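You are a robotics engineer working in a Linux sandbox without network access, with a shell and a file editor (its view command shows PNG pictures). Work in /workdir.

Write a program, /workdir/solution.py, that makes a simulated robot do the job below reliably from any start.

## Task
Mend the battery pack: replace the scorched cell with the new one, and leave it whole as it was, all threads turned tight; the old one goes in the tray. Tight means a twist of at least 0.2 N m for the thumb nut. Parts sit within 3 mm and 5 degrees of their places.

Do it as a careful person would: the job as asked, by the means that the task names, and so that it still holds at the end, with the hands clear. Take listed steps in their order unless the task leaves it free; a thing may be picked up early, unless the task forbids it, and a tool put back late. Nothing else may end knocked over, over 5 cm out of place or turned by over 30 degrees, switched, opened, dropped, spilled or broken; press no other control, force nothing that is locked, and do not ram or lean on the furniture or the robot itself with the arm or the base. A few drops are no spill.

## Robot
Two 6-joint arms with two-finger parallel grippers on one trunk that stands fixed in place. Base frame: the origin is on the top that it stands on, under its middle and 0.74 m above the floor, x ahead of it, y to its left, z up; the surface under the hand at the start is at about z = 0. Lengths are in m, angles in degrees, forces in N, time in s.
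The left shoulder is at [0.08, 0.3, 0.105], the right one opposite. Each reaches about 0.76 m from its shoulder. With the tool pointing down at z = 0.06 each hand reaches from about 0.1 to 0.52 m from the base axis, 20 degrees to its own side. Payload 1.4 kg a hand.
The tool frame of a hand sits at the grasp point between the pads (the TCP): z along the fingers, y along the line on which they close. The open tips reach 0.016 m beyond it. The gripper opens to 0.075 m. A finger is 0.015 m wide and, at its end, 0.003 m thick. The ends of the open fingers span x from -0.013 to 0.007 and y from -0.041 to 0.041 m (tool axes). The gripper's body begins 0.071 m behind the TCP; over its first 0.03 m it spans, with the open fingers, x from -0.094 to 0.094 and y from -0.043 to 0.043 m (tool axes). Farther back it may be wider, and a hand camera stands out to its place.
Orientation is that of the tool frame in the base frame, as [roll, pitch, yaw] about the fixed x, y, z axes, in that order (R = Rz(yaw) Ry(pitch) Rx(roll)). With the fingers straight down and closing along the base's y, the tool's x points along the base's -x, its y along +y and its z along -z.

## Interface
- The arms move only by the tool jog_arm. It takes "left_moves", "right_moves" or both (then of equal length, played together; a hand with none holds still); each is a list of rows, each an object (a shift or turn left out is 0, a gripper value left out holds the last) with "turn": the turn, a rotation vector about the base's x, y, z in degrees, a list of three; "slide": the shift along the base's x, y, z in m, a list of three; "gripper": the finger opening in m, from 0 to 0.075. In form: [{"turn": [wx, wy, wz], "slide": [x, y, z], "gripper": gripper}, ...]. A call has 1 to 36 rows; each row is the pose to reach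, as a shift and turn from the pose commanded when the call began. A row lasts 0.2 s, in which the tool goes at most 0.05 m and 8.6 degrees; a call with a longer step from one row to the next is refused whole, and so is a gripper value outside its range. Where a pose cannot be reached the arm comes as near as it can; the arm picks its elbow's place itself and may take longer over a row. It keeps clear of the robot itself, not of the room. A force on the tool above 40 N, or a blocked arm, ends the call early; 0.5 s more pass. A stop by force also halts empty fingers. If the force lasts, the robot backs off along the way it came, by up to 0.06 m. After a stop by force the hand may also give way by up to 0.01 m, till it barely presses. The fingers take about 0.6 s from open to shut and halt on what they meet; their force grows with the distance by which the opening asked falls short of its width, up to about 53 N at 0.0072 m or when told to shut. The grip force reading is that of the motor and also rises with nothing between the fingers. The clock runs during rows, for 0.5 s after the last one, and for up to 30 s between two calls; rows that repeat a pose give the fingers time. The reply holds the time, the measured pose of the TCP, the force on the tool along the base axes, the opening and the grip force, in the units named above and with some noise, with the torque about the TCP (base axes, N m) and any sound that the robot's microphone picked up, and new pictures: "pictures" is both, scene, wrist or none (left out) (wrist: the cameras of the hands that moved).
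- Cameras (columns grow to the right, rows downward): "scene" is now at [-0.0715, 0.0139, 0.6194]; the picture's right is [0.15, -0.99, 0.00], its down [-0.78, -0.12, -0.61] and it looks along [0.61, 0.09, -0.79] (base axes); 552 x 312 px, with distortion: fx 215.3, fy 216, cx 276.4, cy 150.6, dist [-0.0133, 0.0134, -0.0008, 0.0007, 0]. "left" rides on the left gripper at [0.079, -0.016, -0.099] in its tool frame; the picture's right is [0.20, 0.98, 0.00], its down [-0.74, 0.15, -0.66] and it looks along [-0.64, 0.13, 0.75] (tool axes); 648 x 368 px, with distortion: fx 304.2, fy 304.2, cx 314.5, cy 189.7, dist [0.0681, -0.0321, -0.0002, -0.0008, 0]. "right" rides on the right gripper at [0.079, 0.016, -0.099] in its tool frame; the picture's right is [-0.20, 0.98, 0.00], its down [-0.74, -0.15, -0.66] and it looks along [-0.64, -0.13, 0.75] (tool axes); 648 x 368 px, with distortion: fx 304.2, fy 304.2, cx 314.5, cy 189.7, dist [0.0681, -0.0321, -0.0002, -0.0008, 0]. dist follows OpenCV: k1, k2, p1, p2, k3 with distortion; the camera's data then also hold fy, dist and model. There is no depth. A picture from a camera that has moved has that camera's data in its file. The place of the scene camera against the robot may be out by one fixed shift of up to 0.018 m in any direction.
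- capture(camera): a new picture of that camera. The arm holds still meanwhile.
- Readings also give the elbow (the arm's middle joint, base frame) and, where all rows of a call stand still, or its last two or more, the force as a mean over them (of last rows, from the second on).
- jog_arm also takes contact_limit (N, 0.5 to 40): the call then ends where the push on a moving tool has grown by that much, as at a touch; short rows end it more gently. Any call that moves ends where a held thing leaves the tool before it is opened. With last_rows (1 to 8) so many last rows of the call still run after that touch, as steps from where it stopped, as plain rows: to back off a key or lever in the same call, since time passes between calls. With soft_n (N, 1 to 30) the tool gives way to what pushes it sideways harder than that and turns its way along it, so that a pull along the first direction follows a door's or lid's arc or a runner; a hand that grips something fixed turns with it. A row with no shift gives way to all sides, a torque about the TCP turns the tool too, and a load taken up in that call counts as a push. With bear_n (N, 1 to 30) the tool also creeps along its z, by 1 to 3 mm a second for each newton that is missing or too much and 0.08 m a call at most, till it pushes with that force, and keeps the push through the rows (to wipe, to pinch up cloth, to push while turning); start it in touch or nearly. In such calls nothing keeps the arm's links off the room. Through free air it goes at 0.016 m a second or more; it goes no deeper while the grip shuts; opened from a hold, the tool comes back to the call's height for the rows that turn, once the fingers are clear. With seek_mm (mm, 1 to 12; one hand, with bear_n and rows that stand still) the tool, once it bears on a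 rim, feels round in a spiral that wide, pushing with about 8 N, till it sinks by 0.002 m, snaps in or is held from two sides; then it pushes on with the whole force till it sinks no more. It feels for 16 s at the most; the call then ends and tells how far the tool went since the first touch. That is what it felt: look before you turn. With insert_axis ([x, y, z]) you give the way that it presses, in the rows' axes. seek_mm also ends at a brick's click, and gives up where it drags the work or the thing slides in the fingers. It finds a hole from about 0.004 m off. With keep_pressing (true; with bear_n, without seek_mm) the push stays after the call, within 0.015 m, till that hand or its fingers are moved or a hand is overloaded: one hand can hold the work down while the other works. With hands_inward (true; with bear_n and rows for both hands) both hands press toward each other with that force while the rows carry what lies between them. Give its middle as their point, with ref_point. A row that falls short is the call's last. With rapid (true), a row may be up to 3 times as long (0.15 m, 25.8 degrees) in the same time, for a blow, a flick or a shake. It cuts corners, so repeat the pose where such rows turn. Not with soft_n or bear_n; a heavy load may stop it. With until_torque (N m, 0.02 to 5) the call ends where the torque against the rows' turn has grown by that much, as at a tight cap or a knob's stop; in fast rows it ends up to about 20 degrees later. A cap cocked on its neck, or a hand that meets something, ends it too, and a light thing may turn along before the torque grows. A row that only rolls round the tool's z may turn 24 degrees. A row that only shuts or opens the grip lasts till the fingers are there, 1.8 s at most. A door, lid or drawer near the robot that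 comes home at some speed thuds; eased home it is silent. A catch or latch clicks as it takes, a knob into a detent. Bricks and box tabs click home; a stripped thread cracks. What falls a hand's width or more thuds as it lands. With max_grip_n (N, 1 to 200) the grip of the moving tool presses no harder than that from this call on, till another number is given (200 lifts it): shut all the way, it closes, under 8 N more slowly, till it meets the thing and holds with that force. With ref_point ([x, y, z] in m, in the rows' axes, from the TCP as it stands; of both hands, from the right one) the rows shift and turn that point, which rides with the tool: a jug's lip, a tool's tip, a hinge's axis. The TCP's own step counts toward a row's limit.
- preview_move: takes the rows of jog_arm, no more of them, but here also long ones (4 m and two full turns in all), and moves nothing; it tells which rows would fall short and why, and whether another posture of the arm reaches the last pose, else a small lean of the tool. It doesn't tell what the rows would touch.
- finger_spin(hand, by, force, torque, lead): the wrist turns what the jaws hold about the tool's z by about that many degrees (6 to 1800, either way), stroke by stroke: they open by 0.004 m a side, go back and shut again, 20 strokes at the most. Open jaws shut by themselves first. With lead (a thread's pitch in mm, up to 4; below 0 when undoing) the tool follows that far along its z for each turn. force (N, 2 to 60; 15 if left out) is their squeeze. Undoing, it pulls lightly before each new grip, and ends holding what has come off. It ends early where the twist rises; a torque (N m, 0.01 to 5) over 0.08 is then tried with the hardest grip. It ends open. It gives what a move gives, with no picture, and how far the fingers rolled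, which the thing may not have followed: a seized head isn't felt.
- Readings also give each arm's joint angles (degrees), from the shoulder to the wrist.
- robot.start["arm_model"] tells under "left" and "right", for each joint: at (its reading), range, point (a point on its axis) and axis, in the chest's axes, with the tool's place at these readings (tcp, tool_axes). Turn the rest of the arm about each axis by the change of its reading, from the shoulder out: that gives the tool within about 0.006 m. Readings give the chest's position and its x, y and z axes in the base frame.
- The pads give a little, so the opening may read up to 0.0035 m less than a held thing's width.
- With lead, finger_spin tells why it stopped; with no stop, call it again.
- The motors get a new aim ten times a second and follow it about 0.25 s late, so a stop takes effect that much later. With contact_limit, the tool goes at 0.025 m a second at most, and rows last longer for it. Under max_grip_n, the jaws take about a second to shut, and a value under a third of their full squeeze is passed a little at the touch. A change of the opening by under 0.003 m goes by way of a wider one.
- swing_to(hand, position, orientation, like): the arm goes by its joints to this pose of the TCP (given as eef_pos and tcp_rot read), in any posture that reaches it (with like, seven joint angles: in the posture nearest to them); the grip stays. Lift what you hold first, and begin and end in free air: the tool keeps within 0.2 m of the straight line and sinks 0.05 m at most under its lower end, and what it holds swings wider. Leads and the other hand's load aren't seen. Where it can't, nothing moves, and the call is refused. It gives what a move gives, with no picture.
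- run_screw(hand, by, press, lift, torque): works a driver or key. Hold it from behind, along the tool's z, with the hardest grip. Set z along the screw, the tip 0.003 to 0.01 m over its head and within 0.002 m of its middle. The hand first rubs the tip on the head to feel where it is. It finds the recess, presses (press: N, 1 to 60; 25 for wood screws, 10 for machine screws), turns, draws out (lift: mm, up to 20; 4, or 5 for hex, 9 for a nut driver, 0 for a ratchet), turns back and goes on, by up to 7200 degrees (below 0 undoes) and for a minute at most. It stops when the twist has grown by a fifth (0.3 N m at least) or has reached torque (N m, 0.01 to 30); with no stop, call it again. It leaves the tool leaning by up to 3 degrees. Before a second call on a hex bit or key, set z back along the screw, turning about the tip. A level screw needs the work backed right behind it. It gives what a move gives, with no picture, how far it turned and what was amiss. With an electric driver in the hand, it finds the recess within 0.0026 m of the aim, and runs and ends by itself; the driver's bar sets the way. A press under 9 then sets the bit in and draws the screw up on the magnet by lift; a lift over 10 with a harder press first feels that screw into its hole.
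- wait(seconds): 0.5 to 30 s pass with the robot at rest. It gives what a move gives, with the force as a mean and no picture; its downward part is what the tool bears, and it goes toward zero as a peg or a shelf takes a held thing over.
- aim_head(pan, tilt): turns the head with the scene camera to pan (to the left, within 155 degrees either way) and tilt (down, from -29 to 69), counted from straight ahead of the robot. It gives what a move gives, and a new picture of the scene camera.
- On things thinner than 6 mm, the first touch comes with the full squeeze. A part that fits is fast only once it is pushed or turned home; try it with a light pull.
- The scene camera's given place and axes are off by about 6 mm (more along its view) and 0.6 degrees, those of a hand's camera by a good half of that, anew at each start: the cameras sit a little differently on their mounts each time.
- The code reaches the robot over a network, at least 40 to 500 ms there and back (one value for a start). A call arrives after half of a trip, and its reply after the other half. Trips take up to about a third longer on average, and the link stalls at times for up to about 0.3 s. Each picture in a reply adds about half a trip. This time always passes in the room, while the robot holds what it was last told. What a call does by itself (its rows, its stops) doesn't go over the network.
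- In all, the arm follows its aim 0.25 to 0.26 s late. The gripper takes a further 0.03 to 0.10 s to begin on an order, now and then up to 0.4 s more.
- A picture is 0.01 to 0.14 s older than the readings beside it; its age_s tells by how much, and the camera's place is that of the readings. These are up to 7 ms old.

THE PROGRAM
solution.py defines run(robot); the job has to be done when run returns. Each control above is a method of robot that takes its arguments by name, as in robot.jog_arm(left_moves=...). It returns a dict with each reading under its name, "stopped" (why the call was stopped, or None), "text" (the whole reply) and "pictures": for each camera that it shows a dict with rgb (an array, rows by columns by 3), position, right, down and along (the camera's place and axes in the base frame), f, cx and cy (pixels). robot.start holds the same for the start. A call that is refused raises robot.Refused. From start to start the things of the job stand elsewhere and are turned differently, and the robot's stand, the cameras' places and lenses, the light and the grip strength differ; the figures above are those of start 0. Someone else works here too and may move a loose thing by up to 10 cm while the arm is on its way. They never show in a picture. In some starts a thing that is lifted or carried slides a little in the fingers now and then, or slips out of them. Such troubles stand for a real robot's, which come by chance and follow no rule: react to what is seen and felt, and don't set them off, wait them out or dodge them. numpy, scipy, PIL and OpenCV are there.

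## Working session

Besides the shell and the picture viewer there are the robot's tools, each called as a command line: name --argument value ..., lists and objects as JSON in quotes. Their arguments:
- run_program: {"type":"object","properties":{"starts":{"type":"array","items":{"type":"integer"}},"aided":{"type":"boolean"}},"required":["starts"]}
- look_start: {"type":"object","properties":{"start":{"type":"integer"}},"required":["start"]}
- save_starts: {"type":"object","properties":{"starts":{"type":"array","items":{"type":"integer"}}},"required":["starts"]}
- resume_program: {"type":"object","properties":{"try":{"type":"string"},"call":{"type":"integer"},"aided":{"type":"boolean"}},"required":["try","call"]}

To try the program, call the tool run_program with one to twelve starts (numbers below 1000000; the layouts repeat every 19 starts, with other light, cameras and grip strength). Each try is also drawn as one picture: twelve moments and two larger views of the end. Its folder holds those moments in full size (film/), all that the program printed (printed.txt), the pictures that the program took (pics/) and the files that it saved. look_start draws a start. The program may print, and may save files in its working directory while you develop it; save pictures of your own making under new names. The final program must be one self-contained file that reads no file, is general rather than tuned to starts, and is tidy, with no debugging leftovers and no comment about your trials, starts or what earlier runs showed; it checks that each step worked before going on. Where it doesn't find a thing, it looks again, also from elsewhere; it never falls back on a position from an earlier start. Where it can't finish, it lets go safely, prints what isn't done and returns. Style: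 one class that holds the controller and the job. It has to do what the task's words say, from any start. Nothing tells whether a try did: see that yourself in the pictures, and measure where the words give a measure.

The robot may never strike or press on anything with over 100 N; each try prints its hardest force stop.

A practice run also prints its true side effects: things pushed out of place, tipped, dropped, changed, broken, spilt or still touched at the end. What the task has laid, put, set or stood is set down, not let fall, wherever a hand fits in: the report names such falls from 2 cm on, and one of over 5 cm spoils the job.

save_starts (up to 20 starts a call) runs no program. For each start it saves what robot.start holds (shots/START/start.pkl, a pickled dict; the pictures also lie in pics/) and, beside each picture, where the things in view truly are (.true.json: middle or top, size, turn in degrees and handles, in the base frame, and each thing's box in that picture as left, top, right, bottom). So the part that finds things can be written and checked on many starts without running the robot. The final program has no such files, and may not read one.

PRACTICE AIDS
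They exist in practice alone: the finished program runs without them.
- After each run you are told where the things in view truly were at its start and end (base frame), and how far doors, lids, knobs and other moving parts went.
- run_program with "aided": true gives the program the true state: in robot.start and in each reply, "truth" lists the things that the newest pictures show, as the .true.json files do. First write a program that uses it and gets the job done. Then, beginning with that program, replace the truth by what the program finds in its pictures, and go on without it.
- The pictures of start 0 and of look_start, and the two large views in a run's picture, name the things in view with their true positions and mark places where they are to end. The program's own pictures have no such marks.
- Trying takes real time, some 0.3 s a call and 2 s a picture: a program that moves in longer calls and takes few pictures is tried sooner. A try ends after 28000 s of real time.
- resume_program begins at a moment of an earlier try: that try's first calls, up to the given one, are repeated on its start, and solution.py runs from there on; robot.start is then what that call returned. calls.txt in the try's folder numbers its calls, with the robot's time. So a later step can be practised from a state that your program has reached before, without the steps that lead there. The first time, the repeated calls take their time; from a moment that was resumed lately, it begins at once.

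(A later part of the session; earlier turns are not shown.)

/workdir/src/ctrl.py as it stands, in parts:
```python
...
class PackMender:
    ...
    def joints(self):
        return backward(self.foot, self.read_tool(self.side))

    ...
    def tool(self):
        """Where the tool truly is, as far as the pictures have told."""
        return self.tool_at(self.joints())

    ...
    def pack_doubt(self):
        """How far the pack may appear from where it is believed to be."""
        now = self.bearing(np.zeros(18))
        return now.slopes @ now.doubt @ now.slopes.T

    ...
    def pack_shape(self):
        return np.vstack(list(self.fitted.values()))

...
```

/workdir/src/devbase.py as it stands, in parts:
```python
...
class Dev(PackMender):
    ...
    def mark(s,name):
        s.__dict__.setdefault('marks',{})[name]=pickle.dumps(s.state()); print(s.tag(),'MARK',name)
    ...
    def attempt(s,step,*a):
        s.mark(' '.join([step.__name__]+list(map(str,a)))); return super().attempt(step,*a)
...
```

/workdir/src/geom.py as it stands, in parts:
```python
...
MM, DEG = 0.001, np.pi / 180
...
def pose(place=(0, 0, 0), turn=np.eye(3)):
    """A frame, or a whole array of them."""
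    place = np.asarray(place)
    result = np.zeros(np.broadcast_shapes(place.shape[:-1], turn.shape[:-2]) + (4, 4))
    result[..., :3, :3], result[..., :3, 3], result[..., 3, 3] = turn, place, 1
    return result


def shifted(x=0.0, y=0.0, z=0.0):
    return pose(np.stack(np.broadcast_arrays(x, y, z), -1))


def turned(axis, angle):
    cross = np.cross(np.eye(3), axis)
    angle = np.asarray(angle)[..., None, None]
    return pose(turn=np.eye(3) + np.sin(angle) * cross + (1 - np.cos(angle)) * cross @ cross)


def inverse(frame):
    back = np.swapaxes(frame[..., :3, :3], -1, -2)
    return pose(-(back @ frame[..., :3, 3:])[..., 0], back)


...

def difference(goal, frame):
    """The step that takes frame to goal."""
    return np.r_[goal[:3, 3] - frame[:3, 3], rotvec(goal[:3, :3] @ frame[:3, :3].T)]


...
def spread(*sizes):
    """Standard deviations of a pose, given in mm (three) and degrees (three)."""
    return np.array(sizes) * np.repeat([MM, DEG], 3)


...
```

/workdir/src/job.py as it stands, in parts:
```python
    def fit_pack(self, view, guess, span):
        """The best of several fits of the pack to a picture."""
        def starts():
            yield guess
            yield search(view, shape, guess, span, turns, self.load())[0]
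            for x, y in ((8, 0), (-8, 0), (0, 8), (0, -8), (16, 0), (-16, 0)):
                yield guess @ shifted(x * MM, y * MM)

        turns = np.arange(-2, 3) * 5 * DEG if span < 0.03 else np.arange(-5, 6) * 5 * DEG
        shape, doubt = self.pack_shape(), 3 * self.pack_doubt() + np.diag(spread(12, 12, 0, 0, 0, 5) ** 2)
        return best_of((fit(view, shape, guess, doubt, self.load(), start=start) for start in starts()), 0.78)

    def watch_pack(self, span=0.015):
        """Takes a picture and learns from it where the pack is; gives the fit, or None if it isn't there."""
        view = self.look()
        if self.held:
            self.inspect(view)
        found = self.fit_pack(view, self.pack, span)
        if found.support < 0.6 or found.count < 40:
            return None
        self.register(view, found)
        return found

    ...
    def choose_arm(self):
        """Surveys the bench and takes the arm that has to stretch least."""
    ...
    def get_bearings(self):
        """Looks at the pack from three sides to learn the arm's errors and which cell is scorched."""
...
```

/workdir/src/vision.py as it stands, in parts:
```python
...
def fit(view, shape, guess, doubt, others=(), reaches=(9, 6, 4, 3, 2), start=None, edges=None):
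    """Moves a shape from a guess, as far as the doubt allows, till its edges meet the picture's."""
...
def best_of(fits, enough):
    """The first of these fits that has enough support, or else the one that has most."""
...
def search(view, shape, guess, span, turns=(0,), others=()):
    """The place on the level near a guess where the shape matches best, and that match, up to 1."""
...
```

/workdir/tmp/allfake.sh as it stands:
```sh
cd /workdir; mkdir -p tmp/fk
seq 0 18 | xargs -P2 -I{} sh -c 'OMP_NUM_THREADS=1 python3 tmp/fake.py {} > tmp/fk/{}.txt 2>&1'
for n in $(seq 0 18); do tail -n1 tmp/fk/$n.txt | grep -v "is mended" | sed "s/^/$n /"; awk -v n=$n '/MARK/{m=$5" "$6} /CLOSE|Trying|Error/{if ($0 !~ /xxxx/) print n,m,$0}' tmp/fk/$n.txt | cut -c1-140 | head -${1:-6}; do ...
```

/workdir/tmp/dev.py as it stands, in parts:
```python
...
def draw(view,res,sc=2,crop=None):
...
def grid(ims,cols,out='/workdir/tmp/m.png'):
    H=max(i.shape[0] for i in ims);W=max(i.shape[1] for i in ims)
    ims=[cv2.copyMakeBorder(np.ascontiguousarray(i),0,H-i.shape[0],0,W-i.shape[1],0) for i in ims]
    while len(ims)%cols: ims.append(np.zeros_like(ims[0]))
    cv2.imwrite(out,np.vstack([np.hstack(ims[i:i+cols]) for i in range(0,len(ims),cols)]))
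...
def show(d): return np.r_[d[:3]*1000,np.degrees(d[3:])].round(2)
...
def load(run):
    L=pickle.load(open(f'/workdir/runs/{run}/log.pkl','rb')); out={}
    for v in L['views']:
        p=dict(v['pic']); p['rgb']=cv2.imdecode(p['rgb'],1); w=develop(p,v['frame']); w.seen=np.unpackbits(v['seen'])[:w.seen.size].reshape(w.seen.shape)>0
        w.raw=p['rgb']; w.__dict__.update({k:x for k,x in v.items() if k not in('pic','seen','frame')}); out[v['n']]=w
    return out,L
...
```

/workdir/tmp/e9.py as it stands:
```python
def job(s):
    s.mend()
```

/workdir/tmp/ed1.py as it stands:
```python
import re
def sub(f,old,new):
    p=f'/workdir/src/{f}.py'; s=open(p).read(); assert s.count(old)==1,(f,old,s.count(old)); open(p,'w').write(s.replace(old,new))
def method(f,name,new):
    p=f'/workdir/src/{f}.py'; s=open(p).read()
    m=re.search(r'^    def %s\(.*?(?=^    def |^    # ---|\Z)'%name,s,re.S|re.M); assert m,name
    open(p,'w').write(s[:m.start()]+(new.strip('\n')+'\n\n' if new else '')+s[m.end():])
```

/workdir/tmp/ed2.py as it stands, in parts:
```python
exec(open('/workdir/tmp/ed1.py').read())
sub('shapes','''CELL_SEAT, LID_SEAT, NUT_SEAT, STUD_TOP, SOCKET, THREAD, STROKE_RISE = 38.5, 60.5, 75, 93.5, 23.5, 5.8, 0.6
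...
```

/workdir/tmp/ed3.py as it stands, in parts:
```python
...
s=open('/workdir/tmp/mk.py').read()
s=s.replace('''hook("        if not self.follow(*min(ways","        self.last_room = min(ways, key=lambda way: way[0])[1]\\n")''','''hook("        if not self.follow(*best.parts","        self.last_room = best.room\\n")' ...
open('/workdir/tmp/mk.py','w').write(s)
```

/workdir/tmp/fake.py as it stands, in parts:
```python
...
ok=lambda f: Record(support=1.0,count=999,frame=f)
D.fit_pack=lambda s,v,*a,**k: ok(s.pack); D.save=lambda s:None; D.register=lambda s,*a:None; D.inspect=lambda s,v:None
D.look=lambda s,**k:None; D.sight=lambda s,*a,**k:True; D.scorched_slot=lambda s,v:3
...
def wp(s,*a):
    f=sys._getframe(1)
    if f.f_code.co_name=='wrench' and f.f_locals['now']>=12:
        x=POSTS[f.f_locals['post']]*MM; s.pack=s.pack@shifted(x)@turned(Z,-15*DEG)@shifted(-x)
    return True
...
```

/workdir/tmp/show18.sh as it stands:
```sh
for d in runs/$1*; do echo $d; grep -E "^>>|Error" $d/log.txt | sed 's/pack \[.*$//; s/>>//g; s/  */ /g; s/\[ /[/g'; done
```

```bash
cd /workdir; cat > tmp/ed4.py <<'E'
exec(open('/workdir/tmp/ed1.py').read())
sub('geom','''def difference(goal, frame):''','''def swung(frame, point, angle):
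    """The frame turned about the vertical through a point."""
    return pose(point) @ turned(Z, angle) @ pose(-point) @ frame


def difference(goal, frame):''')
sub('job','''            yield guess
            yield search(view, shape, guess, span, turns, self.load())[0]
''','''            yield guess
            yield search(view, shape, guess, span, turns, self.load())[0]
            yield from swung(guess, self.tool()[:3, 3], np.radians([-28, -21, -14, -7, 7]))
''')
E
python3 tmp/ed4.py; cat > tmp/e15.py <<'E'
def job(s):
    s.choose_arm(); s.get_bearings(); s.attempt(s.bring_pack_near); s.mark('near')
    k=int(s.pack[0,3]*1e4); a=k%2
    for post in (a,1-a): s.attempt(s.tighten_nut,post)
    s.mark('tight'); s.attempt(s.put_pack_back)
E
cat > tmp/a50.py <<'E'
exec(open('/workdir/tmp/dev.py').read())
ims=[]
for run,ns in (('030_start24',(66,78,82)),('019_start24',range(96,110)),('019_start24',range(268,345))):
  V,L=load(run)
  for n in ns:
    if n not in V: continue
    v=V[n]; shape=np.vstack(list(v.fitted.values())); tool=v.frame@inverse(v.mount)
    t=time.time()
    F=[fit(v,shape,v.pack,spread(15,15,4,2,2,15),start=st) for st in swung(v.pack,tool[:3,3],np.radians([0,-28,-21,-14,-7,7]))]
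    f=max(F,key=lambda f:f.support)
    print(run,n,np.round([g.support for g in F],2),f.count,show(difference(f.frame,v.pack)),np.degrees(v.joints[5]).round(),'%.1f s'%(time.time()-t))
    if f.support<0.7 and len(ims)<6 and n%2==0: ims.append(draw(v,[f],1)); print('   shown')
grid(ims,2)
E
python3 tmp/a50.py
```

```text
030_start24 66 [0.25 0.15 0.24 0.77 0.78 0.26] 390 [-7.08 11.25 -7.9  -0.66 -0.32 -7.88] -77.0 4.3 s
030_start24 78 [0.27 0.63 0.74 0.71 0.25 0.28] 405 [-13.43  20.54  -0.13  -0.22  -0.   -17.2 ] -76.0 3.9 s
030_start24 82 [0.28 0.77 0.77 0.77 0.57 0.29] 390 [-13.15  21.54  -1.57  -0.27  -0.07 -18.28] -95.0 3.7 s
019_start24 98 [0.6  0.24 0.27 0.29 0.59 0.59] 338 [-1.74 -0.09 -0.4  -0.26 -0.05  1.95] 110.0 3.5 s
   shown
019_start24 101 [0.61 0.25 0.28 0.35 0.6  0.6 ] 345 [ 0.59 -0.99 -0.66 -0.27 -0.51 -0.97] 110.0 3.5 s
019_start24 104 [0.63 0.27 0.3  0.31 0.63 0.63] 365 [ 2.62  0.85  1.66  0.72 -1.94 -1.12] 110.0 4.0 s
   shown
019_start24 107 [0.59 0.27 0.27 0.28 0.59 0.59] 337 [-1.22 -0.13  0.01  0.18  0.14  0.82] 110.0 3.6 s
019_start24 108 [0.59 0.27 0.27 0.28 0.59 0.59] 342 [-1.12 -0.15  0.05  0.21  0.15  0.72] 110.0 3.7 s
   shown
019_start24 271 [0.26 0.75 0.31 0.3  0.28 0.25] 501 [-21.31  20.12   5.05  -4.26   1.1  -21.14] -110.0 4.5 s
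019_start24 272 [0.21 0.75 0.3  0.29 0.28 0.19] 503 [-21.61  20.02   5.18  -4.35   1.33 -21.02] -110.0 4.6 s
019_start24 276 [0.29 0.67 0.66 0.66 0.32 0.27] 325 [-17.52  22.62  -1.04  -2.07  -0.9  -22.48] -109.0 3.7 s
   shown
019_start24 278 [0.18 0.09 0.12 0.05 0.09 0.1 ] 122 [-0.06  5.72 -2.65  1.09 -0.87 -5.34] 2.0 4.4 s
   shown
019_start24 280 [0.13 0.06 0.09 0.16 0.6  0.11] 333 [-7.62  1.36 -1.35 -2.86 -0.04 -1.56] -110.0 4.5 s
   shown
019_start24 287 [0.73 0.15 0.17 0.2  0.72 0.72] 471 [ 0.23 -4.94  2.52 -3.33  0.73  0.24] -110.0 4.9 s
019_start24 293 [0.21 0.66 0.53 0.21 0.19 0.23] 592 [ -7.39  32.82  -0.19  -0.41   0.8  -20.88] -110.0 5.1 s
019_start24 294 [0.15 0.51 0.52 0.13 0.11 0.21] 455 [-10.63  32.04   0.83  -0.7    1.73 -20.12] -110.0 5.1 s
019_start24 298 [0.19 0.81 0.81 0.22 0.22 0.21] 683 [ -9.77  32.06   1.36  -0.9    1.63 -20.75] -110.0 4.8 s
019_start24 300 [0.16 0.04 0.05 0.06 0.08 0.09] 140 [ 0.23  4.51  3.47 -0.42  1.13 -0.22] 2.0 5.8 s
019_start24 302 [0.77 0.15 0.15 0.17 0.68 0.22] 618 [-6.77  1.32  1.17 -0.84  2.23 -0.33] -110.0 6.0 s
019_start24 309 [0.75 0.13 0.14 0.15 0.19 0.28] 671 [ 0.88  0.23  0.82  0.29 -0.52 -1.89] -111.0 6.3 s
019_start24 315 [0.21 0.16 0.19 0.48 0.74 0.17] 715 [ 1.16 10.8   1.54  0.05  0.26 -8.57] -110.0 6.0 s
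019_start24 320 [0.28 0.03 0.08 0.66 0.65 0.06] 336 [-4.69  0.41  7.75  0.14 -0.44  1.7 ] 96.0 2.7 s
019_start24 322 [0.1  0.07 0.14 0.43 0.51 0.04] 361 [-7.34 -0.6   2.78  1.88 -0.5   2.08] 98.0 3.5 s
019_start24 327 [0.83 0.08 0.1  0.18 0.83 0.83] 345 [-4.01  1.9   4.01  0.56 -0.01  1.55] 62.0 3.9 s
019_start24 337 [0.58 0.07 0.08 0.08 0.11 0.22] 482 [-4.63  3.86  0.93 -0.44  0.66 -0.48] -109.0 6.3 s
019_start24 339 [0.78 0.06 0.06 0.07 0.56 0.57] 582 [-3.46  4.94  0.85  0.44  1.07 -0.19] 7.0 5.3 s
019_start24 341 [0.6  0.11 0.13 0.14 0.15 0.25] 506 [-5.82  1.78  0.23 -0.57  0.61 -0.63] -110.0 6.3 s
019_start24 343 [0.77 0.05 0.06 0.08 0.77 0.59] 590 [-3.94  3.15  0.45  0.47  1.03 -0.04] 7.0 5.3 s
```

View /workdir/tmp/m.png

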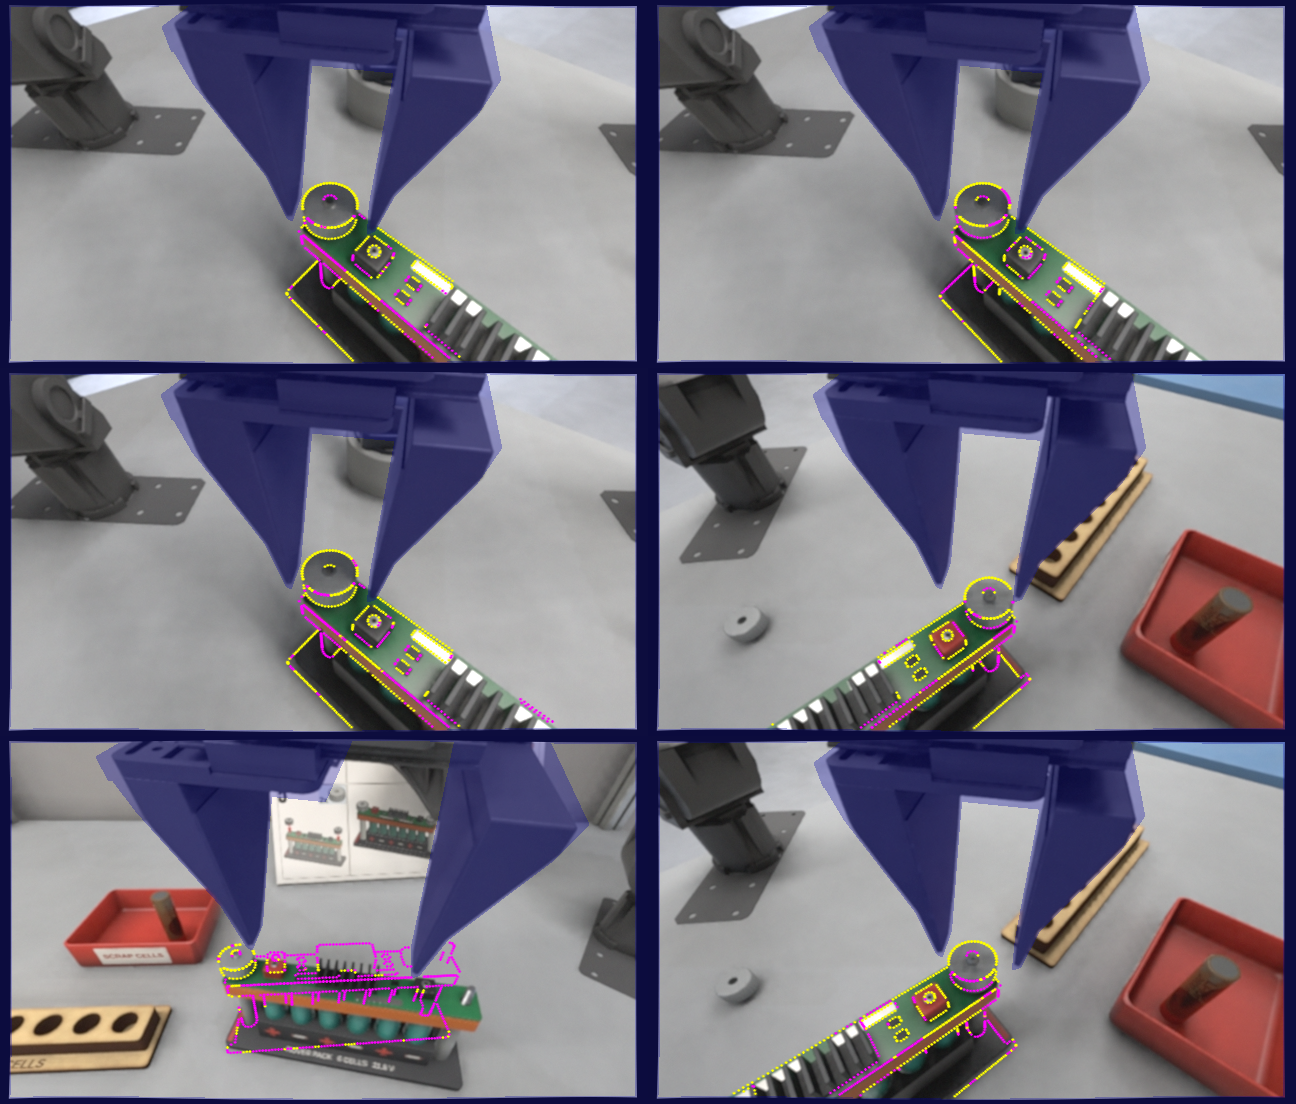

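```bash
cd /workdir; cat > tmp/ed4.py <<'E'
exec(open('/workdir/tmp/ed1.py').read())
method('job','fit_pack','''
    def fit_pack(self, view, guess, span):
        """The best of several fits of the pack to a picture; with a wide span it may have swung round the hand."""
        def starts():
            yield guess
            if wide:
                yield from swung(guess, self.tool()[:3, 3], np.radians([-21, -7, -14, -28, 7]))
            yield search(view, shape, guess, span, np.arange(-2 - 3 * wide, 3 + 3 * wide) * 5 * DEG, self.load())[0]
            for x, y in ((8, 0), (-8, 0), (0, 8), (0, -8), (16, 0), (-16, 0)):
                yield guess @ shifted(x * MM, y * MM)

        wide = span > 0.03
        shape, doubt = self.pack_shape(), 3 * self.pack_doubt() + np.diag(spread(12, 12, 0, 0, 0, 5) ** 2)
        fits = (fit(view, shape, guess, doubt, self.load(), start=start) for start in starts())
        return best_of(fits, 0.7 if wide else 0.78)
''')
sub('job','if found.support < 0.6 or found.count < 40:','if found.support < 0.52 or found.count < 40:')
E
python3 tmp/ed4.py; python3 tmp/mk.py tmp/e9.py; sed -i "s/f.f_locals\['now'\]>=12/f.f_locals['now']>=8+12*(f.f_locals['pieces']>1)/; s/turned(Z,-15\*DEG)/turned(Z,-20*DEG)/" tmp/fake.py; time bash tmp/allfake.sh 4
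```

```text
0 run_nut_down 1 CLOSE #179 left travel ['hand-pack 1']
1 run_nut_down 1 CLOSE #187 left travel ['hand-pack 2']
2 run_nut_down 0 CLOSE #143 right travel ['hand-pack 1']
2 run_nut_down 1 CLOSE #176 right travel ['hand-pack 3']
3 run_nut_down 1 CLOSE #166 right travel ['hand-pack 2']
4 run_nut_down 1 CLOSE #180 right travel ['hand-pack 1']
5 run_nut_down 1 CLOSE #187 left travel ['hand-pack 1']
6 run_nut_down 1 CLOSE #180 right travel ['hand-pack 1']
7 stand_up new CLOSE #23 right travel ['hand-stand 10']
7 run_nut_down 1 CLOSE #179 right travel ['hand-pack 1']
7 tighten_nut 0 CLOSE #211 right travel ['hand-pack 4']
8 run_nut_down 0 CLOSE #143 left travel ['hand-pack 1']
9 run_nut_down 1 CLOSE #177 right travel ['hand-pack 1']
10 run_nut_down 1 CLOSE #166 right travel ['hand-pack 2']
11 run_nut_down 1 CLOSE #175 right travel ['hand-pack 1']
12 run_nut_down 1 CLOSE #184 left travel ['hand-pack 1']
13 run_nut_down 0 CLOSE #146 right travel ['hand-pack 1']
13 run_nut_down 1 CLOSE #179 right travel ['hand-pack 2']
13 tighten_nut 0 CLOSE #211 right travel ['hand-pack 4']
14 stand_up new CLOSE #24 right travel ['hand-stand 11']
14 run_nut_down 1 CLOSE #179 right travel ['hand-pack 1']
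15 run_nut_down 1 CLOSE #181 right travel ['hand-pack 2']
16 run_nut_down 0 CLOSE #135 right travel ['hand-pack 2']
16 run_nut_down 1 CLOSE #167 right travel ['hand-pack 3']
17 run_nut_down 0 CLOSE #152 right travel ['hand-pack 1']
18 run_nut_down 1 CLOSE #186 left travel ['hand-pack 1']
real	2m43.560s
user	5m0.230s
sys	0m16.733s
```

```bash
cd /workdir; python3 tmp/mk.py tmp/e15.py
```

```text
(no output)
```

run_program --starts '[24,29,3,16,0,8]' --aided true

```text
start 24: the program ran to its end; ended at 268 s after 130 calls; force stops 0; side effects: none; picture: runs/034_start24/film.png
truly, at the start (base frame, m): pack base middle [0.277, 0.023, 0.047], turned -131.0 degrees; cell middle [0.269, -0.1, 0.033], turned -139.0 degrees; cell spacer middle [0.277, 0.023, 0.067], turned -131.0 degrees; contact board middle [0.277, 0.023, 0.081], turned -131.0 degrees; thumb nut middle [0.331, 0.085, 0.083], turned -131.0 degrees; thumb nut middle [0.224, -0.039, 0.083], turned -131.0 degrees; pack scrap top [0.481, 0.085, 0.004], turned -135.0 degrees; leaflet middle [0.398, -0.302, 0.133], turned -130.0 degrees; cell holder middle [0.431, 0.219, 0.012], turned -135.0 degrees; tray middle [0.481, 0.085, 0.018], turned -135.0 degrees
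truly, at the end (base frame, m): pack base middle [0.277, 0.024, 0.047], turned -131.0 degrees; cell middle [0.269, -0.1, 0.033], turned -139.0 degrees; cell spacer middle [0.277, 0.024, 0.067], turned -131.0 degrees; contact board middle [0.277, 0.024, 0.081], turned -131.0 degrees; thumb nut middle [0.331, 0.086, 0.083], turned 124.0 degrees; thumb nut middle [0.223, -0.038, 0.083], turned 159.0 degrees; pack scrap top [0.481, 0.085, 0.004], turned -135.0 degrees; leaflet middle [0.398, -0.302, 0.133], turned -130.0 degrees; tray middle [0.481, 0.085, 0.018], turned -135.0 degrees; cell holder middle [0.431, 0.219, 0.012], turned -135.0 degrees

start 29: the program ran to its end; ended at 251 s after 106 calls; force stops 0; side effects: none; picture: runs/034_start29/film.png
truly, at the start (base frame, m): pack base middle [0.3, -0.205, 0.047], turned -38.0 degrees; cell middle [0.424, -0.147, 0.033], turned 142.0 degrees; cell spacer middle [0.3, -0.205, 0.067], turned -38.0 degrees; contact board middle [0.3, -0.205, 0.081], turned -38.0 degrees; thumb nut middle [0.236, -0.154, 0.083], turned -38.0 degrees; thumb nut middle [0.364, -0.256, 0.083], turned -38.0 degrees; pack scrap top [0.396, -0.014, 0.004], turned -59.0 degrees; tray middle [0.396, -0.014, 0.018], turned -59.0 degrees; cell holder middle [0.17, 0.042, 0.012], turned -45.0 degrees; leaflet middle [0.669, -0.017, 0.133], turned -48.0 degrees
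truly, at the end (base frame, m): pack base middle [0.309, -0.203, 0.047], turned -37.0 degrees; cell middle [0.262, -0.169, 0.038], turned -37.0 degrees; cell middle [0.281, -0.183, 0.038], turned -37.0 degrees; cell middle [0.299, -0.197, 0.038], turned -37.0 degrees; cell middle [0.424, -0.147, 0.033], turned 142.0 degrees; cell middle [0.336, -0.224, 0.038], turned -37.0 degrees; cell middle [0.354, -0.238, 0.038], turned -37.0 degrees; cell spacer middle [0.308, -0.204, 0.067], turned -37.0 degrees; contact board middle [0.308, -0.204, 0.081], turned -37.0 degrees; thumb nut middle [0.243, -0.154, 0.083], turned -153.0 degrees; thumb nut middle [0.374, -0.253, 0.083], turned -112.0 degrees; scorched cell middle [0.318, -0.21, 0.038], turned -37.0 degrees; pack scrap top [0.396, -0.014, 0.004], turned -59.0 degrees; tray middle [0.396, -0.014, 0.018], turned -59.0 degrees; cell holder middle [0.17, 0.042, 0.012], turned -45.0 degrees; leaflet middle [0.669, -0.017, 0.133], turned -48.0 degrees

start 3: the program ran to its end; ended at 327 s after 156 calls; force stops 0; side effects: none; picture: runs/034_start3/film.png
truly, at the start (base frame, m): pack base middle [0.347, -0.276, 0.047], turned -48.0 degrees; cell middle [0.329, -0.14, 0.033], turned 104.0 degrees; cell spacer middle [0.347, -0.276, 0.067], turned -48.0 degrees; contact board middle [0.347, -0.276, 0.081], turned -48.0 degrees; thumb nut middle [0.292, -0.215, 0.083], turned -48.0 degrees; thumb nut middle [0.402, -0.336, 0.083], turned -48.0 degrees; pack scrap top [0.304, 0.021, 0.004], turned -45.0 degrees; tray middle [0.304, 0.021, 0.018], turned -45.0 degrees; cell holder middle [0.17, -0.028, 0.012], turned -45.0 degrees; leaflet middle [0.706, -0.157, 0.133], turned -63.0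 degrees
truly, at the end (base frame, m): pack base middle [0.355, -0.278, 0.047], turned -49.0 degrees; cell middle [0.329, -0.14, 0.033], turned 104.0 degrees; cell spacer middle [0.354, -0.278, 0.067], turned -49.0 degrees; contact board middle [0.354, -0.278, 0.081], turned -49.0 degrees; thumb nut middle [0.301, -0.216, 0.083], turned -174.0 degrees; thumb nut middle [0.409, -0.34, 0.083], turned -115.0 degrees; pack scrap top [0.304, 0.021, 0.004], turned -45.0 degrees; tray middle [0.304, 0.021, 0.018], turned -45.0 degrees; cell holder middle [0.17, -0.028, 0.012], turned -45.0 degrees; leaflet middle [0.706, -0.157, 0.133], turned -63.0 degrees

start 16: the program ran to its end; ended at 273 s after 116 calls; force stops 0; side effects: none; picture: runs/034_start16/film.png
truly, at the start (base frame, m): pack base middle [0.293, -0.233, 0.047], turned -94.0 degrees; cell middle [0.297, -0.176, 0.038], turned -94.0 degrees; cell middle [0.295, -0.199, 0.038], turned -94.0 degrees; cell middle [0.294, -0.222, 0.038], turned -94.0 degrees; cell middle [0.427, -0.178, 0.033], turned 152.0 degrees; cell middle [0.291, -0.268, 0.038], turned -94.0 degrees; cell middle [0.289, -0.291, 0.038], turned -94.0 degrees; cell spacer middle [0.293, -0.233, 0.067], turned -94.0 degrees; contact board middle [0.293, -0.233, 0.081], turned -94.0 degrees; thumb nut middle [0.299, -0.151, 0.083], turned -94.0 degrees; thumb nut middle [0.288, -0.315, 0.083], turned -94.0 degrees; scorched cell middle [0.292, -0.245, 0.038], turned -94.0 degrees; pack scrap top [0.339, 0.057, 0.004], turned -45.0 degrees; tray middle [0.339, 0.057, 0.018], turned -45.0 degrees; cell holder middle [0.205, 0.007, 0.012], turned -45.0 degrees; leaflet middle [0.703, -0.17, 0.133], turned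 -53.0 degrees
truly, at the end (base frame, m): pack base middle [0.284, -0.23, 0.047], turned -93.0 degrees; cell middle [0.287, -0.172, 0.038], turned -93.0 degrees; cell middle [0.286, -0.195, 0.038], turned -93.0 degrees; cell middle [0.285, -0.218, 0.038], turned -93.0 degrees; cell middle [0.427, -0.178, 0.033], turned 152.0 degrees; cell middle [0.283, -0.264, 0.038], turned -93.0 degrees; cell middle [0.281, -0.287, 0.038], turned -93.0 degrees; cell spacer middle [0.285, -0.229, 0.067], turned -93.0 degrees; contact board middle [0.285, -0.23, 0.081], turned -93.0 degrees; thumb nut middle [0.288, -0.148, 0.083], turned -154.0 degrees; thumb nut middle [0.28, -0.311, 0.083], turned 149.0 degrees; scorched cell middle [0.284, -0.241, 0.038], turned -93.0 degrees; pack scrap top [0.339, 0.057, 0.004], turned -45.0 degrees; cell holder middle [0.205, 0.007, 0.012], turned -45.0 degrees; tray middle [0.339, 0.057, 0.018], turned -45.0 degrees; leaflet middle [0.703, -0.17, 0.133], turned -53.0 degrees

start 0: the program ran to its end; ended at 276 s after 128 calls; force stops 0; side effects: none; picture: runs/034_start0/film.png
truly, at the start (base frame, m): pack base middle [0.35, -0.027, 0.047], turned -120.0 degrees; cell middle [0.367, 0.002, 0.038], turned -120.0 degrees; cell middle [0.355, -0.017, 0.038], turned -120.0 degrees; cell middle [0.472, 0.365, 0.033], turned -21.0 degrees; cell middle [0.332, -0.057, 0.038], turned -120.0 degrees; cell middle [0.321, -0.077, 0.038], turned -120.0 degrees; cell spacer middle [0.35, -0.027, 0.067], turned -120.0 degrees; contact board middle [0.35, -0.027, 0.081], turned -120.0 degrees; thumb nut middle [0.391, 0.044, 0.083], turned -120.0 degrees; thumb nut middle [0.309, -0.098, 0.083], turned -120.0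 degrees; scorched cell middle [0.344, -0.037, 0.038], turned -120.0 degrees; pack scrap top [0.415, 0.207, 0.004], turned 18.0 degrees; tray middle [0.415, 0.207, 0.018], turned 18.0 degrees; cell holder middle [0.573, 0.361, 0.012], turned -135.0 degrees; leaflet middle [0.574, -0.082, 0.133], turned -143.0 degrees
truly, at the end (base frame, m): pack base middle [0.349, -0.032, 0.047], turned -120.0 degrees; cell middle [0.366, -0.002, 0.038], turned -120.0 degrees; cell middle [0.331, -0.062, 0.038], turned -120.0 degrees; cell middle [0.32, -0.081, 0.038], turned -120.0 degrees; cell spacer middle [0.348, -0.032, 0.067], turned -120.0 degrees; contact board middle [0.348, -0.032, 0.081], turned -120.0 degrees; thumb nut middle [0.39, 0.039, 0.083], turned 137.0 degrees; thumb nut middle [0.308, -0.103, 0.083], turned 172.0 degrees; scorched cell middle [0.343, -0.042, 0.038], turned -120.0 degrees; pack scrap top [0.415, 0.207, 0.004], turned 18.0 degrees; leaflet middle [0.574, -0.082, 0.133], turned -143.0 degrees; tray middle [0.415, 0.207, 0.018], turned 18.0 degrees

start 8: the program ran to its end; ended at 322 s after 164 calls; force stops 0; side effects: none; picture: runs/034_start8/film.png
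truly, at the start (base frame, m): pack base middle [0.184, -0.015, 0.047], turned -178.0 degrees; cell middle [0.577, 0.237, 0.033], turned 99.0 degrees; contact board middle [0.184, -0.015, 0.081], turned -178.0 degrees; thumb nut middle [0.266, -0.011, 0.083], turned -178.0 degrees; thumb nut middle [0.102, -0.018, 0.083], turned -178.0 degrees; pack scrap top [0.395, 0.078, 0.004], turned -121.0 degrees; cell holder middle [0.502, 0.29, 0.012], turned -135.0 degrees; tray middle [0.395, 0.078, 0.018], turned -121.0 degrees; leaflet middle [0.51, -0.118, 0.133], turned -125.0 degrees
truly, at the end (base frame, m): pack base middle [0.186, -0.01, 0.047], turned -177.0 degrees; cell spacer middle [0.186, -0.01, 0.067], turned -177.0 degrees; contact board middle [0.186, -0.01, 0.081], turned -177.0 degrees; thumb nut middle [0.268, -0.005, 0.083], turned 117.0 degrees; thumb nut middle [0.104, -0.015, 0.083], turned 77.0 degrees; pack scrap top [0.395, 0.078, 0.004], turned -121.0 degrees; tray middle [0.395, 0.078, 0.018], turned -121.0 degrees; leaflet middle [0.51, -0.118, 0.133], turned -125.0 degrees
```

```bash
cd /workdir; bash tmp/show18.sh 034; grep -hE "^   > " runs/034_start24/log.txt | cut -c1-140
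```

```text
runs/034_start0
 wrench 0 -98 7 slid 14
 rel ['-98', '0'] 
 wrench 0 -8 1 slid 23
 rel ['-100', '0'] 
 wrench 0 -6 1 slid 24
 rel ['-103', '0'] 
 wrench 1 -98 7 slid 17
 rel ['-102', '-66'] 
 wrench 1 -28 1 slid 25
 rel ['-102', '-67'] 
 wrench 1 -28 1 slid 21
 rel ['-102', '-68'] 
runs/034_start16
 wrench 1 -98 7 slid 24
 rel ['0', '-114'] 
 wrench 1 -8 1 slid 25
 rel ['0', '-116'] 
 wrench 1 -10 1 slid 27
 rel ['0', '-119'] 
 wrench 0 -98 7 slid 15
 rel ['-35', '-119'] 
 wrench 0 24 1 slid 4
 rel ['-58', '-119'] 
 wrench 0 24 1 slid 27
 rel ['-59', '-119'] 
 wrench 0 22 1 slid 26
 rel ['-61', '-118'] 
runs/034_start24
 wrench 0 -98 7 slid 21
 rel ['-95', '0'] 
 wrench 0 -14 1 slid 18
 rel ['-102', '0'] 
 wrench 0 -14 1 slid 24
 rel ['-104', '1'] 
 wrench 1 -98 7 slid 10
 rel ['-105', '-68'] 
 wrench 1 -36 1 slid 23
 rel ['-104', '-68'] 
 wrench 1 -38 1 slid 23
 rel ['-105', '-70'] 
runs/034_start29
 wrench 0 -98 7 slid 16
 rel ['-100', '0'] 
 wrench 0 -22 1 slid 20
 rel ['-107', '0'] 
 wrench 0 -22 1 slid 18
 rel ['-116', '0'] 
 wrench 1 -98 7 slid 13
 rel ['-117', '-73'] 
 wrench 1 -52 1 slid 24
 rel ['-116', '-74'] 
 wrench 1 -52 1 slid 25
 rel ['-116', '-75'] 
runs/034_start3
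 wrench 0 -98 7 slid 23
 rel ['-93', '0'] 
 wrench 0 -32 1 slid 15
 rel ['-104', '0'] 
 wrench 0 -32 1 slid 12
 rel ['-117', '1'] 
 wrench 0 -30 1 slid 21
 rel ['-124', '0'] 
 wrench 0 -30 1 slid 22
 rel ['-125', '0'] 
 wrench 1 -98 7 slid 22
 rel ['-125', '-62'] 
 wrench 1 -58 1 slid 26
 rel ['-125', '-64'] 
 wrench 1 -60 1 slid 25
 rel ['-125', '-66'] 
runs/034_start8
 wrench 1 -98 7 slid 27
 rel ['0', '-82'] 
 wrench 1 40 1 slid 10
 rel ['0', '-100'] 
 wrench 1 42 1 slid 23
 rel ['0', '-104'] 
 wrench 1 42 1 slid 23
 rel ['0', '-107'] 
 wrench 0 -98 7 slid 11
 rel ['-40', '-107'] 
 wrench 0 56 1 slid 1
 rel ['-66', '-107'] 
 wrench 0 54 1 slid 23
 rel ['-66', '-107'] 
 wrench 0 54 1 slid 24
 rel ['-67', '-107'] 
   > #29 t=87 r=152 z 96.7 F [1.0, -1.5, 15.5] T [-0.12, -0.23, 0.12] gap 0.0233 across 75
   > #31 t=90 r=160 z 99.0 F [0.7, -0.9, 13.3] T [-0.33, -0.12, 0.12] gap 0.0233 across 46
   > #33 t=93 r=167 z 99.2 F [3.2, -1.0, 13.6] T [-0.17, 0.17, 0.26] gap 0.0234 across 18
   > #35 t=97 r=175 z 99.0 F [0.6, 0.3, 13.8] T [-0.24, 0.09, 0.28] gap 0.0234 across 12
   > #49 t=119 r=210 z 96.8 F [0.7, 2.7, 12.3] T [-0.19, 0.07, 0.28] gap 0.0235 across 12
   > #63 t=142 r=252 z 98.6 F [-1.0, 2.4, 16.3] T [-0.25, 0.12, 0.26] gap 0.0236 across 16
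   > #77 t=174 r=302 z 95.8 F [-1.1, -1.0, 13.4] T [0.43, 0.14, 0.27] gap 0.0233 across 49
   > #79 t=177 r=309 z 98.6 F [-0.5, -3.2, 15.9] T [0.6, -0.07, 0.23] gap 0.0233 across 23
   > #81 t=181 r=319 z 98.2 F [-1.6, -0.7, 17.2] T [0.5, -0.18, 0.36] gap 0.0234 across 2
   > #97 t=211 r=384 z 97.1 F [-0.2, -3.3, 15.5] T [0.46, -0.16, 0.27] gap 0.0232 across 15
   > #111 t=234 r=426 z 97.2 F [0.3, -3.7, 19.5] T [0.58, -0.18, 0.32] gap 0.0236 across 13
```

```bash
cd /workdir; grep -H "came_off" runs/01[4-9]*/log.txt | sed 's/runs.//; s/.log.txt//; s/t=[0-9]* r=[0-9]*//' | cut -c1-120
```

```text
019_start19:#79  came_off True lift 12.2 lying 0.90 hanging 0.73 undone [2199.    0.]
019_start19:#122  came_off True lift 12.4 lying 0.94 hanging 0.78 undone [2160. 2198.]
019_start20:#68  came_off True lift 8.6 lying 0.95 hanging 0.87 undone [2202.    0.]
019_start20:#110  came_off True lift 12.7 lying 0.93 hanging 0.78 undone [2160. 2200.]
019_start21:#80  came_off True lift 11.9 lying 0.96 hanging 0.78 undone [2198.    0.]
019_start21:#123  came_off True lift 15.7 lying 0.89 hanging 0.64 undone [2160. 2205.]
019_start22:#81  came_off True lift 10.5 lying 0.87 hanging 0.83 undone [2207.    0.]
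019_start22:#123  came_off True lift 11.6 lying 0.89 hanging 0.72 undone [2160. 2200.]
019_start24:#80  came_off True lift 12.9 lying 0.80 hanging 0.62 undone [2200.    0.]
019_start24:#129  came_off True lift 15.0 lying 0.89 hanging 0.59 undone [2160. 2198.]
019_start27:#86  came_off True lift 11.8 lying 0.92 hanging 0.62 undone [2200.    0.]
019_start27:#128  came_off False lift 11.7 lying 0.22 hanging 0.15 undone [2160. 2199.]
019_start27:#139  came_off False lift 0.3 lying 0.21 hanging 0.21 undone [2160. 2431.]
019_start27:#150  came_off True lift 13.4 lying 0.83 hanging 0.48 undone [2160. 2456.]
019_start28:#78  came_off True lift 11.5 lying 0.95 hanging 0.87 undone [2210.    0.]
019_start28:#120  came_off True lift 12.2 lying 0.89 hanging 0.18 undone [2160. 2199.]
019_start30:#80  came_off True lift 12.0 lying 0.90 hanging 0.89 undone [2210.    0.]
019_start30:#122  came_off True lift 13.6 lying 0.89 hanging 0.23 undone [2160. 2199.]
019_start31:#80  came_off True lift 10.2 lying 0.87 hanging 0.83 undone [2208.    0.]
019_start31:#122  came_off True lift 11.9 lying 0.90 hanging 0.84 undone [2160. 2199.]
019_start35:#67  came_off False lift 10.9 lying 0.95 hanging 0.95 undone [2204.    0.]
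019_start35:#79  came_off False lift 0.7 lying 0.29 hanging 0.29 undone [2440.    0.]
019_start35:#90  came_off True lift 9.7 lying 0.92 hanging 0.86 undone [2460.    0.]
019_start35:#132  came_off True lift 11.4 lying 0.92 hanging 0.90 undone [2160. 2204.]
019_start36:#80  came_off True lift 12.5 lying 0.77 hanging 0.39 undone [2199.    0.]
019_start36:#122  came_off True lift 14.3 lying 0.77 hanging 0.63 undone [2160. 2209.]
019_start37:#92  came_off True lift 12.4 lying 0.89 hanging 0.79 undone [2205.    0.]
019_start37:#135  came_off True lift 12.4 lying 0.82 hanging 0.75 undone [2160. 2200.]
```

```bash
cd /workdir; grep -nE "^#(12[2-9]|13[0-9]|14[0-9]|150) |truth|Trying" runs/019_start27/log.txt | awk -F: '{print $2 $3}' | awk '/^#122/{p=1} p' | head -48 | cut -c1-170; cat > tmp/a51.py <<'E'
exec(open('/workdir/tmp/dev.py').read())
ims=[]
for run,ns in (('019_start27',(128,139,150)),('019_start35',(67,79,90))):
  V,L=load(run)
  for n in ns:
    v=V[n]; shape=np.vstack(list(v.fitted.values())); tool=v.frame@inverse(v.mount)
    f=fit(v,shape,v.pack,spread(4,4,1,1,.5,3),[(v.held.shape,tool@v.held.frame)])
    ims.append(draw(v,[f],1)); print(n,[(t['name'],np.round(np.array(t['centre'])*1000,1),t['yaw'],t['tilt']) for t in v.truth if 'nut' in t['name'] or 'board' in t['name'] or 'base' in t['name']])
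grid(ims,3)
E
python3 tmp/a51.py
```

```text
#122 t=393 r=789 pack 0.79 506 [ 0.5 -0.9  0.1  0.  -0.1  0.3] off [ 0.4 -0.4 -0.   0.   3.9] at [239.7  35.4] -132.4
    truth nut(184,-25,89 y89 t0)
#124 t=401 r=810 pack 0.78 464 [ 0.6  0.3 -0.3 -0.  -0.   0.6] off [ 0.4 -0.3  0.   0.   3.9] at [240.1  35.3] -132.1
#125 t=407 r=818 grip 0.000 tool [184.  -25.  104.9] F [-0.1, 0.1, -0.1] [0.07, -0.02, 0.01] gap 0.0238 38.6
#127 t=416 r=852 move [183.8 -27.5 115.5] miss [-0.7  0.2 -0.7  0.2  0.1 -0.1] F [2.4, -5.5, 1.8]
    truth base(231,37,47 y-127 t0) cell(265,83,39 y-126 t0) cell(252,64,39 y-126 t180) cell(238,46,39 y-126 t0) cell(210,9,39 y-127 t0) cell(196,-9,38 y-127 t180) spacer(
#128 t=416 r=854 in hand nut 1 0.83 93 [ 0.1  0.1 -0.6  0.   0.4 -0. ] [ 1.3  0.1 23.7]
#128 t=416 r=858 came_off False lift 11.7 lying 0.22 hanging 0.15 undone [2160. 2199.]
Trying again the nut 1 hasn't come off
#130 t=427 r=886 grip 0.034 tool [184.5 -26.8 105.6] F [1.1, -3.3, 1.5] [-0.02, 0.07, 0.0] gap 0.0336 0.2
#131 t=429 r=888 move [184.5 -26.8 145.6] miss [-1.2 -1.  -1.8  0.   0.5 -0.1] F [-1.0, -0.3, 0.1]
#132 t=436 r=894 travel to [185. -26. 119.] [-75.  11.  93.  76.  -0. 110.] room 9 miss [-0.2 -3.3  1.9 -0.3 -0.3 -0.4]
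    truth nut(182,-28,89 y-89 t0)
#133 t=436 r=900 pack 0.74 458 [-6.3 -1.4  0.9 -0.4  0.3  4.6] off [ 0.4 -0.3 -0.   0.   3.9] at [235.2  35.2] -127.5
#134 t=441 r=904 move [185.2 -29.8 104.3] miss [-0.5 -0.2 -0.6  0.6  0.2 -0. ] F [-0.5, 0.3, -0.5]
#135 t=443 r=905 move [185.2 -29.8 104.3] miss [-0.7  1.3 -1.4  0.2  0.1  0.1] F [-0.8, 2.2, -1.1]
#136 t=444 r=909 grip 0.000 tool [186.  -31.  105.8] F [0.5, -0.8, 1.2] [0.05, 0.03, 0.04] gap 0.0235 39.9
#138 t=447 r=922 move [186.2 -32.3 114.8] miss [ 2.6 -1.5  7.8 -0.5 -0.8  0.4] F [-0.4, 4.1, -5.7]
    truth base(212,45,48 y-114 t1) cell(217,55,39 y-113 t1) cell(198,13,39 y-114 t1) cell(188,-8,39 y-114 t179) spacer(213,45,68 y-114 t1) board(213,45,82 y-114 t1) nut(1
#139 t=447 r=925 in hand nut 1 0.88 96 [-0.8  0.5  0.8  0.2  4.2 -0. ] [-1.8  0.5 25.8]
#139 t=447 r=928 came_off False lift 0.3 lying 0.21 hanging 0.21 undone [2160. 2431.]
Trying again the nut 1 hasn't come off
#141 t=456 r=968 grip 0.034 tool [184.7 -29.6 106.1] F [-0.3, -1.0, -2.6] [-0.04, 0.04, 0.07] gap 0.0336 0.0
#142 t=458 r=970 move [184.7 -29.6 146.1] miss [-1.3  2.2 -6.3  0.9  0.3  0.4] F [0.9, -1.6, 0.8]
#143 t=460 r=971 travel to [185. -30. 119.] [-75.  12.  92.  76.  -0. 110.] room 9 miss [ 0.6 -1.   0.8 -0.3 -0.1  0.3]
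    truth cell(227,78,39 y-114 t180) nut(179,-29,89 y-88 t0)
#144 t=460 r=974 pack 0.83 606 [-18.9   8.6   1.2  -0.4   0.1  13.3] off [ 0.4 -0.4 -0.   0.   3.9] at [216.5  45.1] -114.2
#145 t=463 r=977 move [182.9 -29.7 104.3] miss [-1.  -1.1  1.  -0.3  0.  -0.3] F [0.6, -1.2, 0.2]
#146 t=464 r=978 move [182.9 -29.7 104.3] miss [-0.5  0.   0.7 -0.1  0.1  0.1] F [1.2, -0.9, 1.5]
#147 t=466 r=983 grip 0.000 tool [184.  -29.9 103.6] F [0.4, -1.9, 0.7] [0.04, 0.02, -0.02] gap 0.0237 40.6
#149 t=475 r=1019 move [182.1 -31.8 116.6] miss [-0.6 -0.9 -1.2 -0.2 -0.1 -0.1] F [0.0, 0.6, -0.5]
    truth base(214,45,47 y-113 t0) nut(182,-29,105 y145 t0)
#150 t=475 r=1021 in hand nut 1 0.79 76 [-2.   0.4  0.9  0.1  3.  -0. ] [-3.1  0.4 23.6]
#150 t=475 r=1023 came_off True lift 13.4 lying 0.83 hanging 0.48 undone [2160. 2456.]
    truth nut(182,-28,115 y145 t0)
    truth cell(219,55,39 y-112 t0) cell(200,13,39 y-113 t0) cell(191,-8,39 y-113 t180) nut(98,125,30 y-31 t2) old(210,34,39 y-113 t180)
    truth nut(101,125,8 y-31 t0)
    truth spacer(419,404,31 y80 t3) board(419,403,45 y80 t3)
    truth cell(237,97,39 y-112 t0) cell(228,76,39 y-112 t180) cell(193,-9,39 y-113 t180) board(421,399,20 y81 t0)
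    truth old(409,80,90 y70 t180)
    truth old(381,98,81 y-29 t170)
    truth spacer(421,399,6 y81 t0) old(378,63,88 y30 t170)
    truth old(400,81,82 y59 t179)
    truth old(397,82,83 y59 t180)
    truth cell(169,49,69 y-34 t178)
    truth cell(210,29,67 y-35 t179)
    truth cell(211,33,39 y-34 t180) cell(202,12,39 y-113 t0) spacer(174,60,105 y-113 t1) board(174,61,119 y-113 t1)
    truth spacer(214,41,106 y-113 t1) board(214,41,120 y-113 t1)
128 [('pack base', array([231.,  37.,  47.]), -127.0, 0), ('contact board', array([231.,  36.,  81.]), -127.0, 0), ('thumb nut', array([299., 221.,   8.]), -138.0, 0), ('thumb nut', array([182., -29., 101.]), -89.0, 0)]
139 [('pack base', array([212.,  45.,  48.]), -114.0, 1), ('contact board', array([213.,  45.,  82.]), -114.0, 1), ('thumb nut', array([180., -30.,  90.]), -82.0, 1)]
150 [('pack base', array([214.,  45.,  47.]), -113.0, 0), ('contact board', array([214.,  45.,  81.]), -113.0, 0), ('thumb nut', array([182., -29., 105.]), 145.0, 0)]
67 [('pack base', array([ 290., -233.,   47.]), -92.0, 0), ('contact board', array([ 290., -233.,   81.]), -92.0, 0), ('thumb nut', array([ 292., -151.,   98.]), -42.0, 0), ('thumb nut', array([ 288., -315.,   83.]), -92.0, 0)]
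79 [('pack base', array([ 309., -232.,   48.]), -77.0, 1), ('contact board', array([ 309., -232.,   82.]), -77.0, 1), ('thumb nut', array([ 291., -152.,   90.]), -36.0, 1), ('thumb nut', array([ 328., -312.,   84.]), -77.0, 1)]
90 [('pack base', array([ 310., -232.,   47.]), -78.0, 0), ('contact board', array([ 310., -232.,   81.]), -78.0, 0), ('thumb nut', array([ 294., -151.,   99.]), -164.0, 0), ('thumb nut', array([ 327., -312.,   83.]), -78.0, 0)]
```

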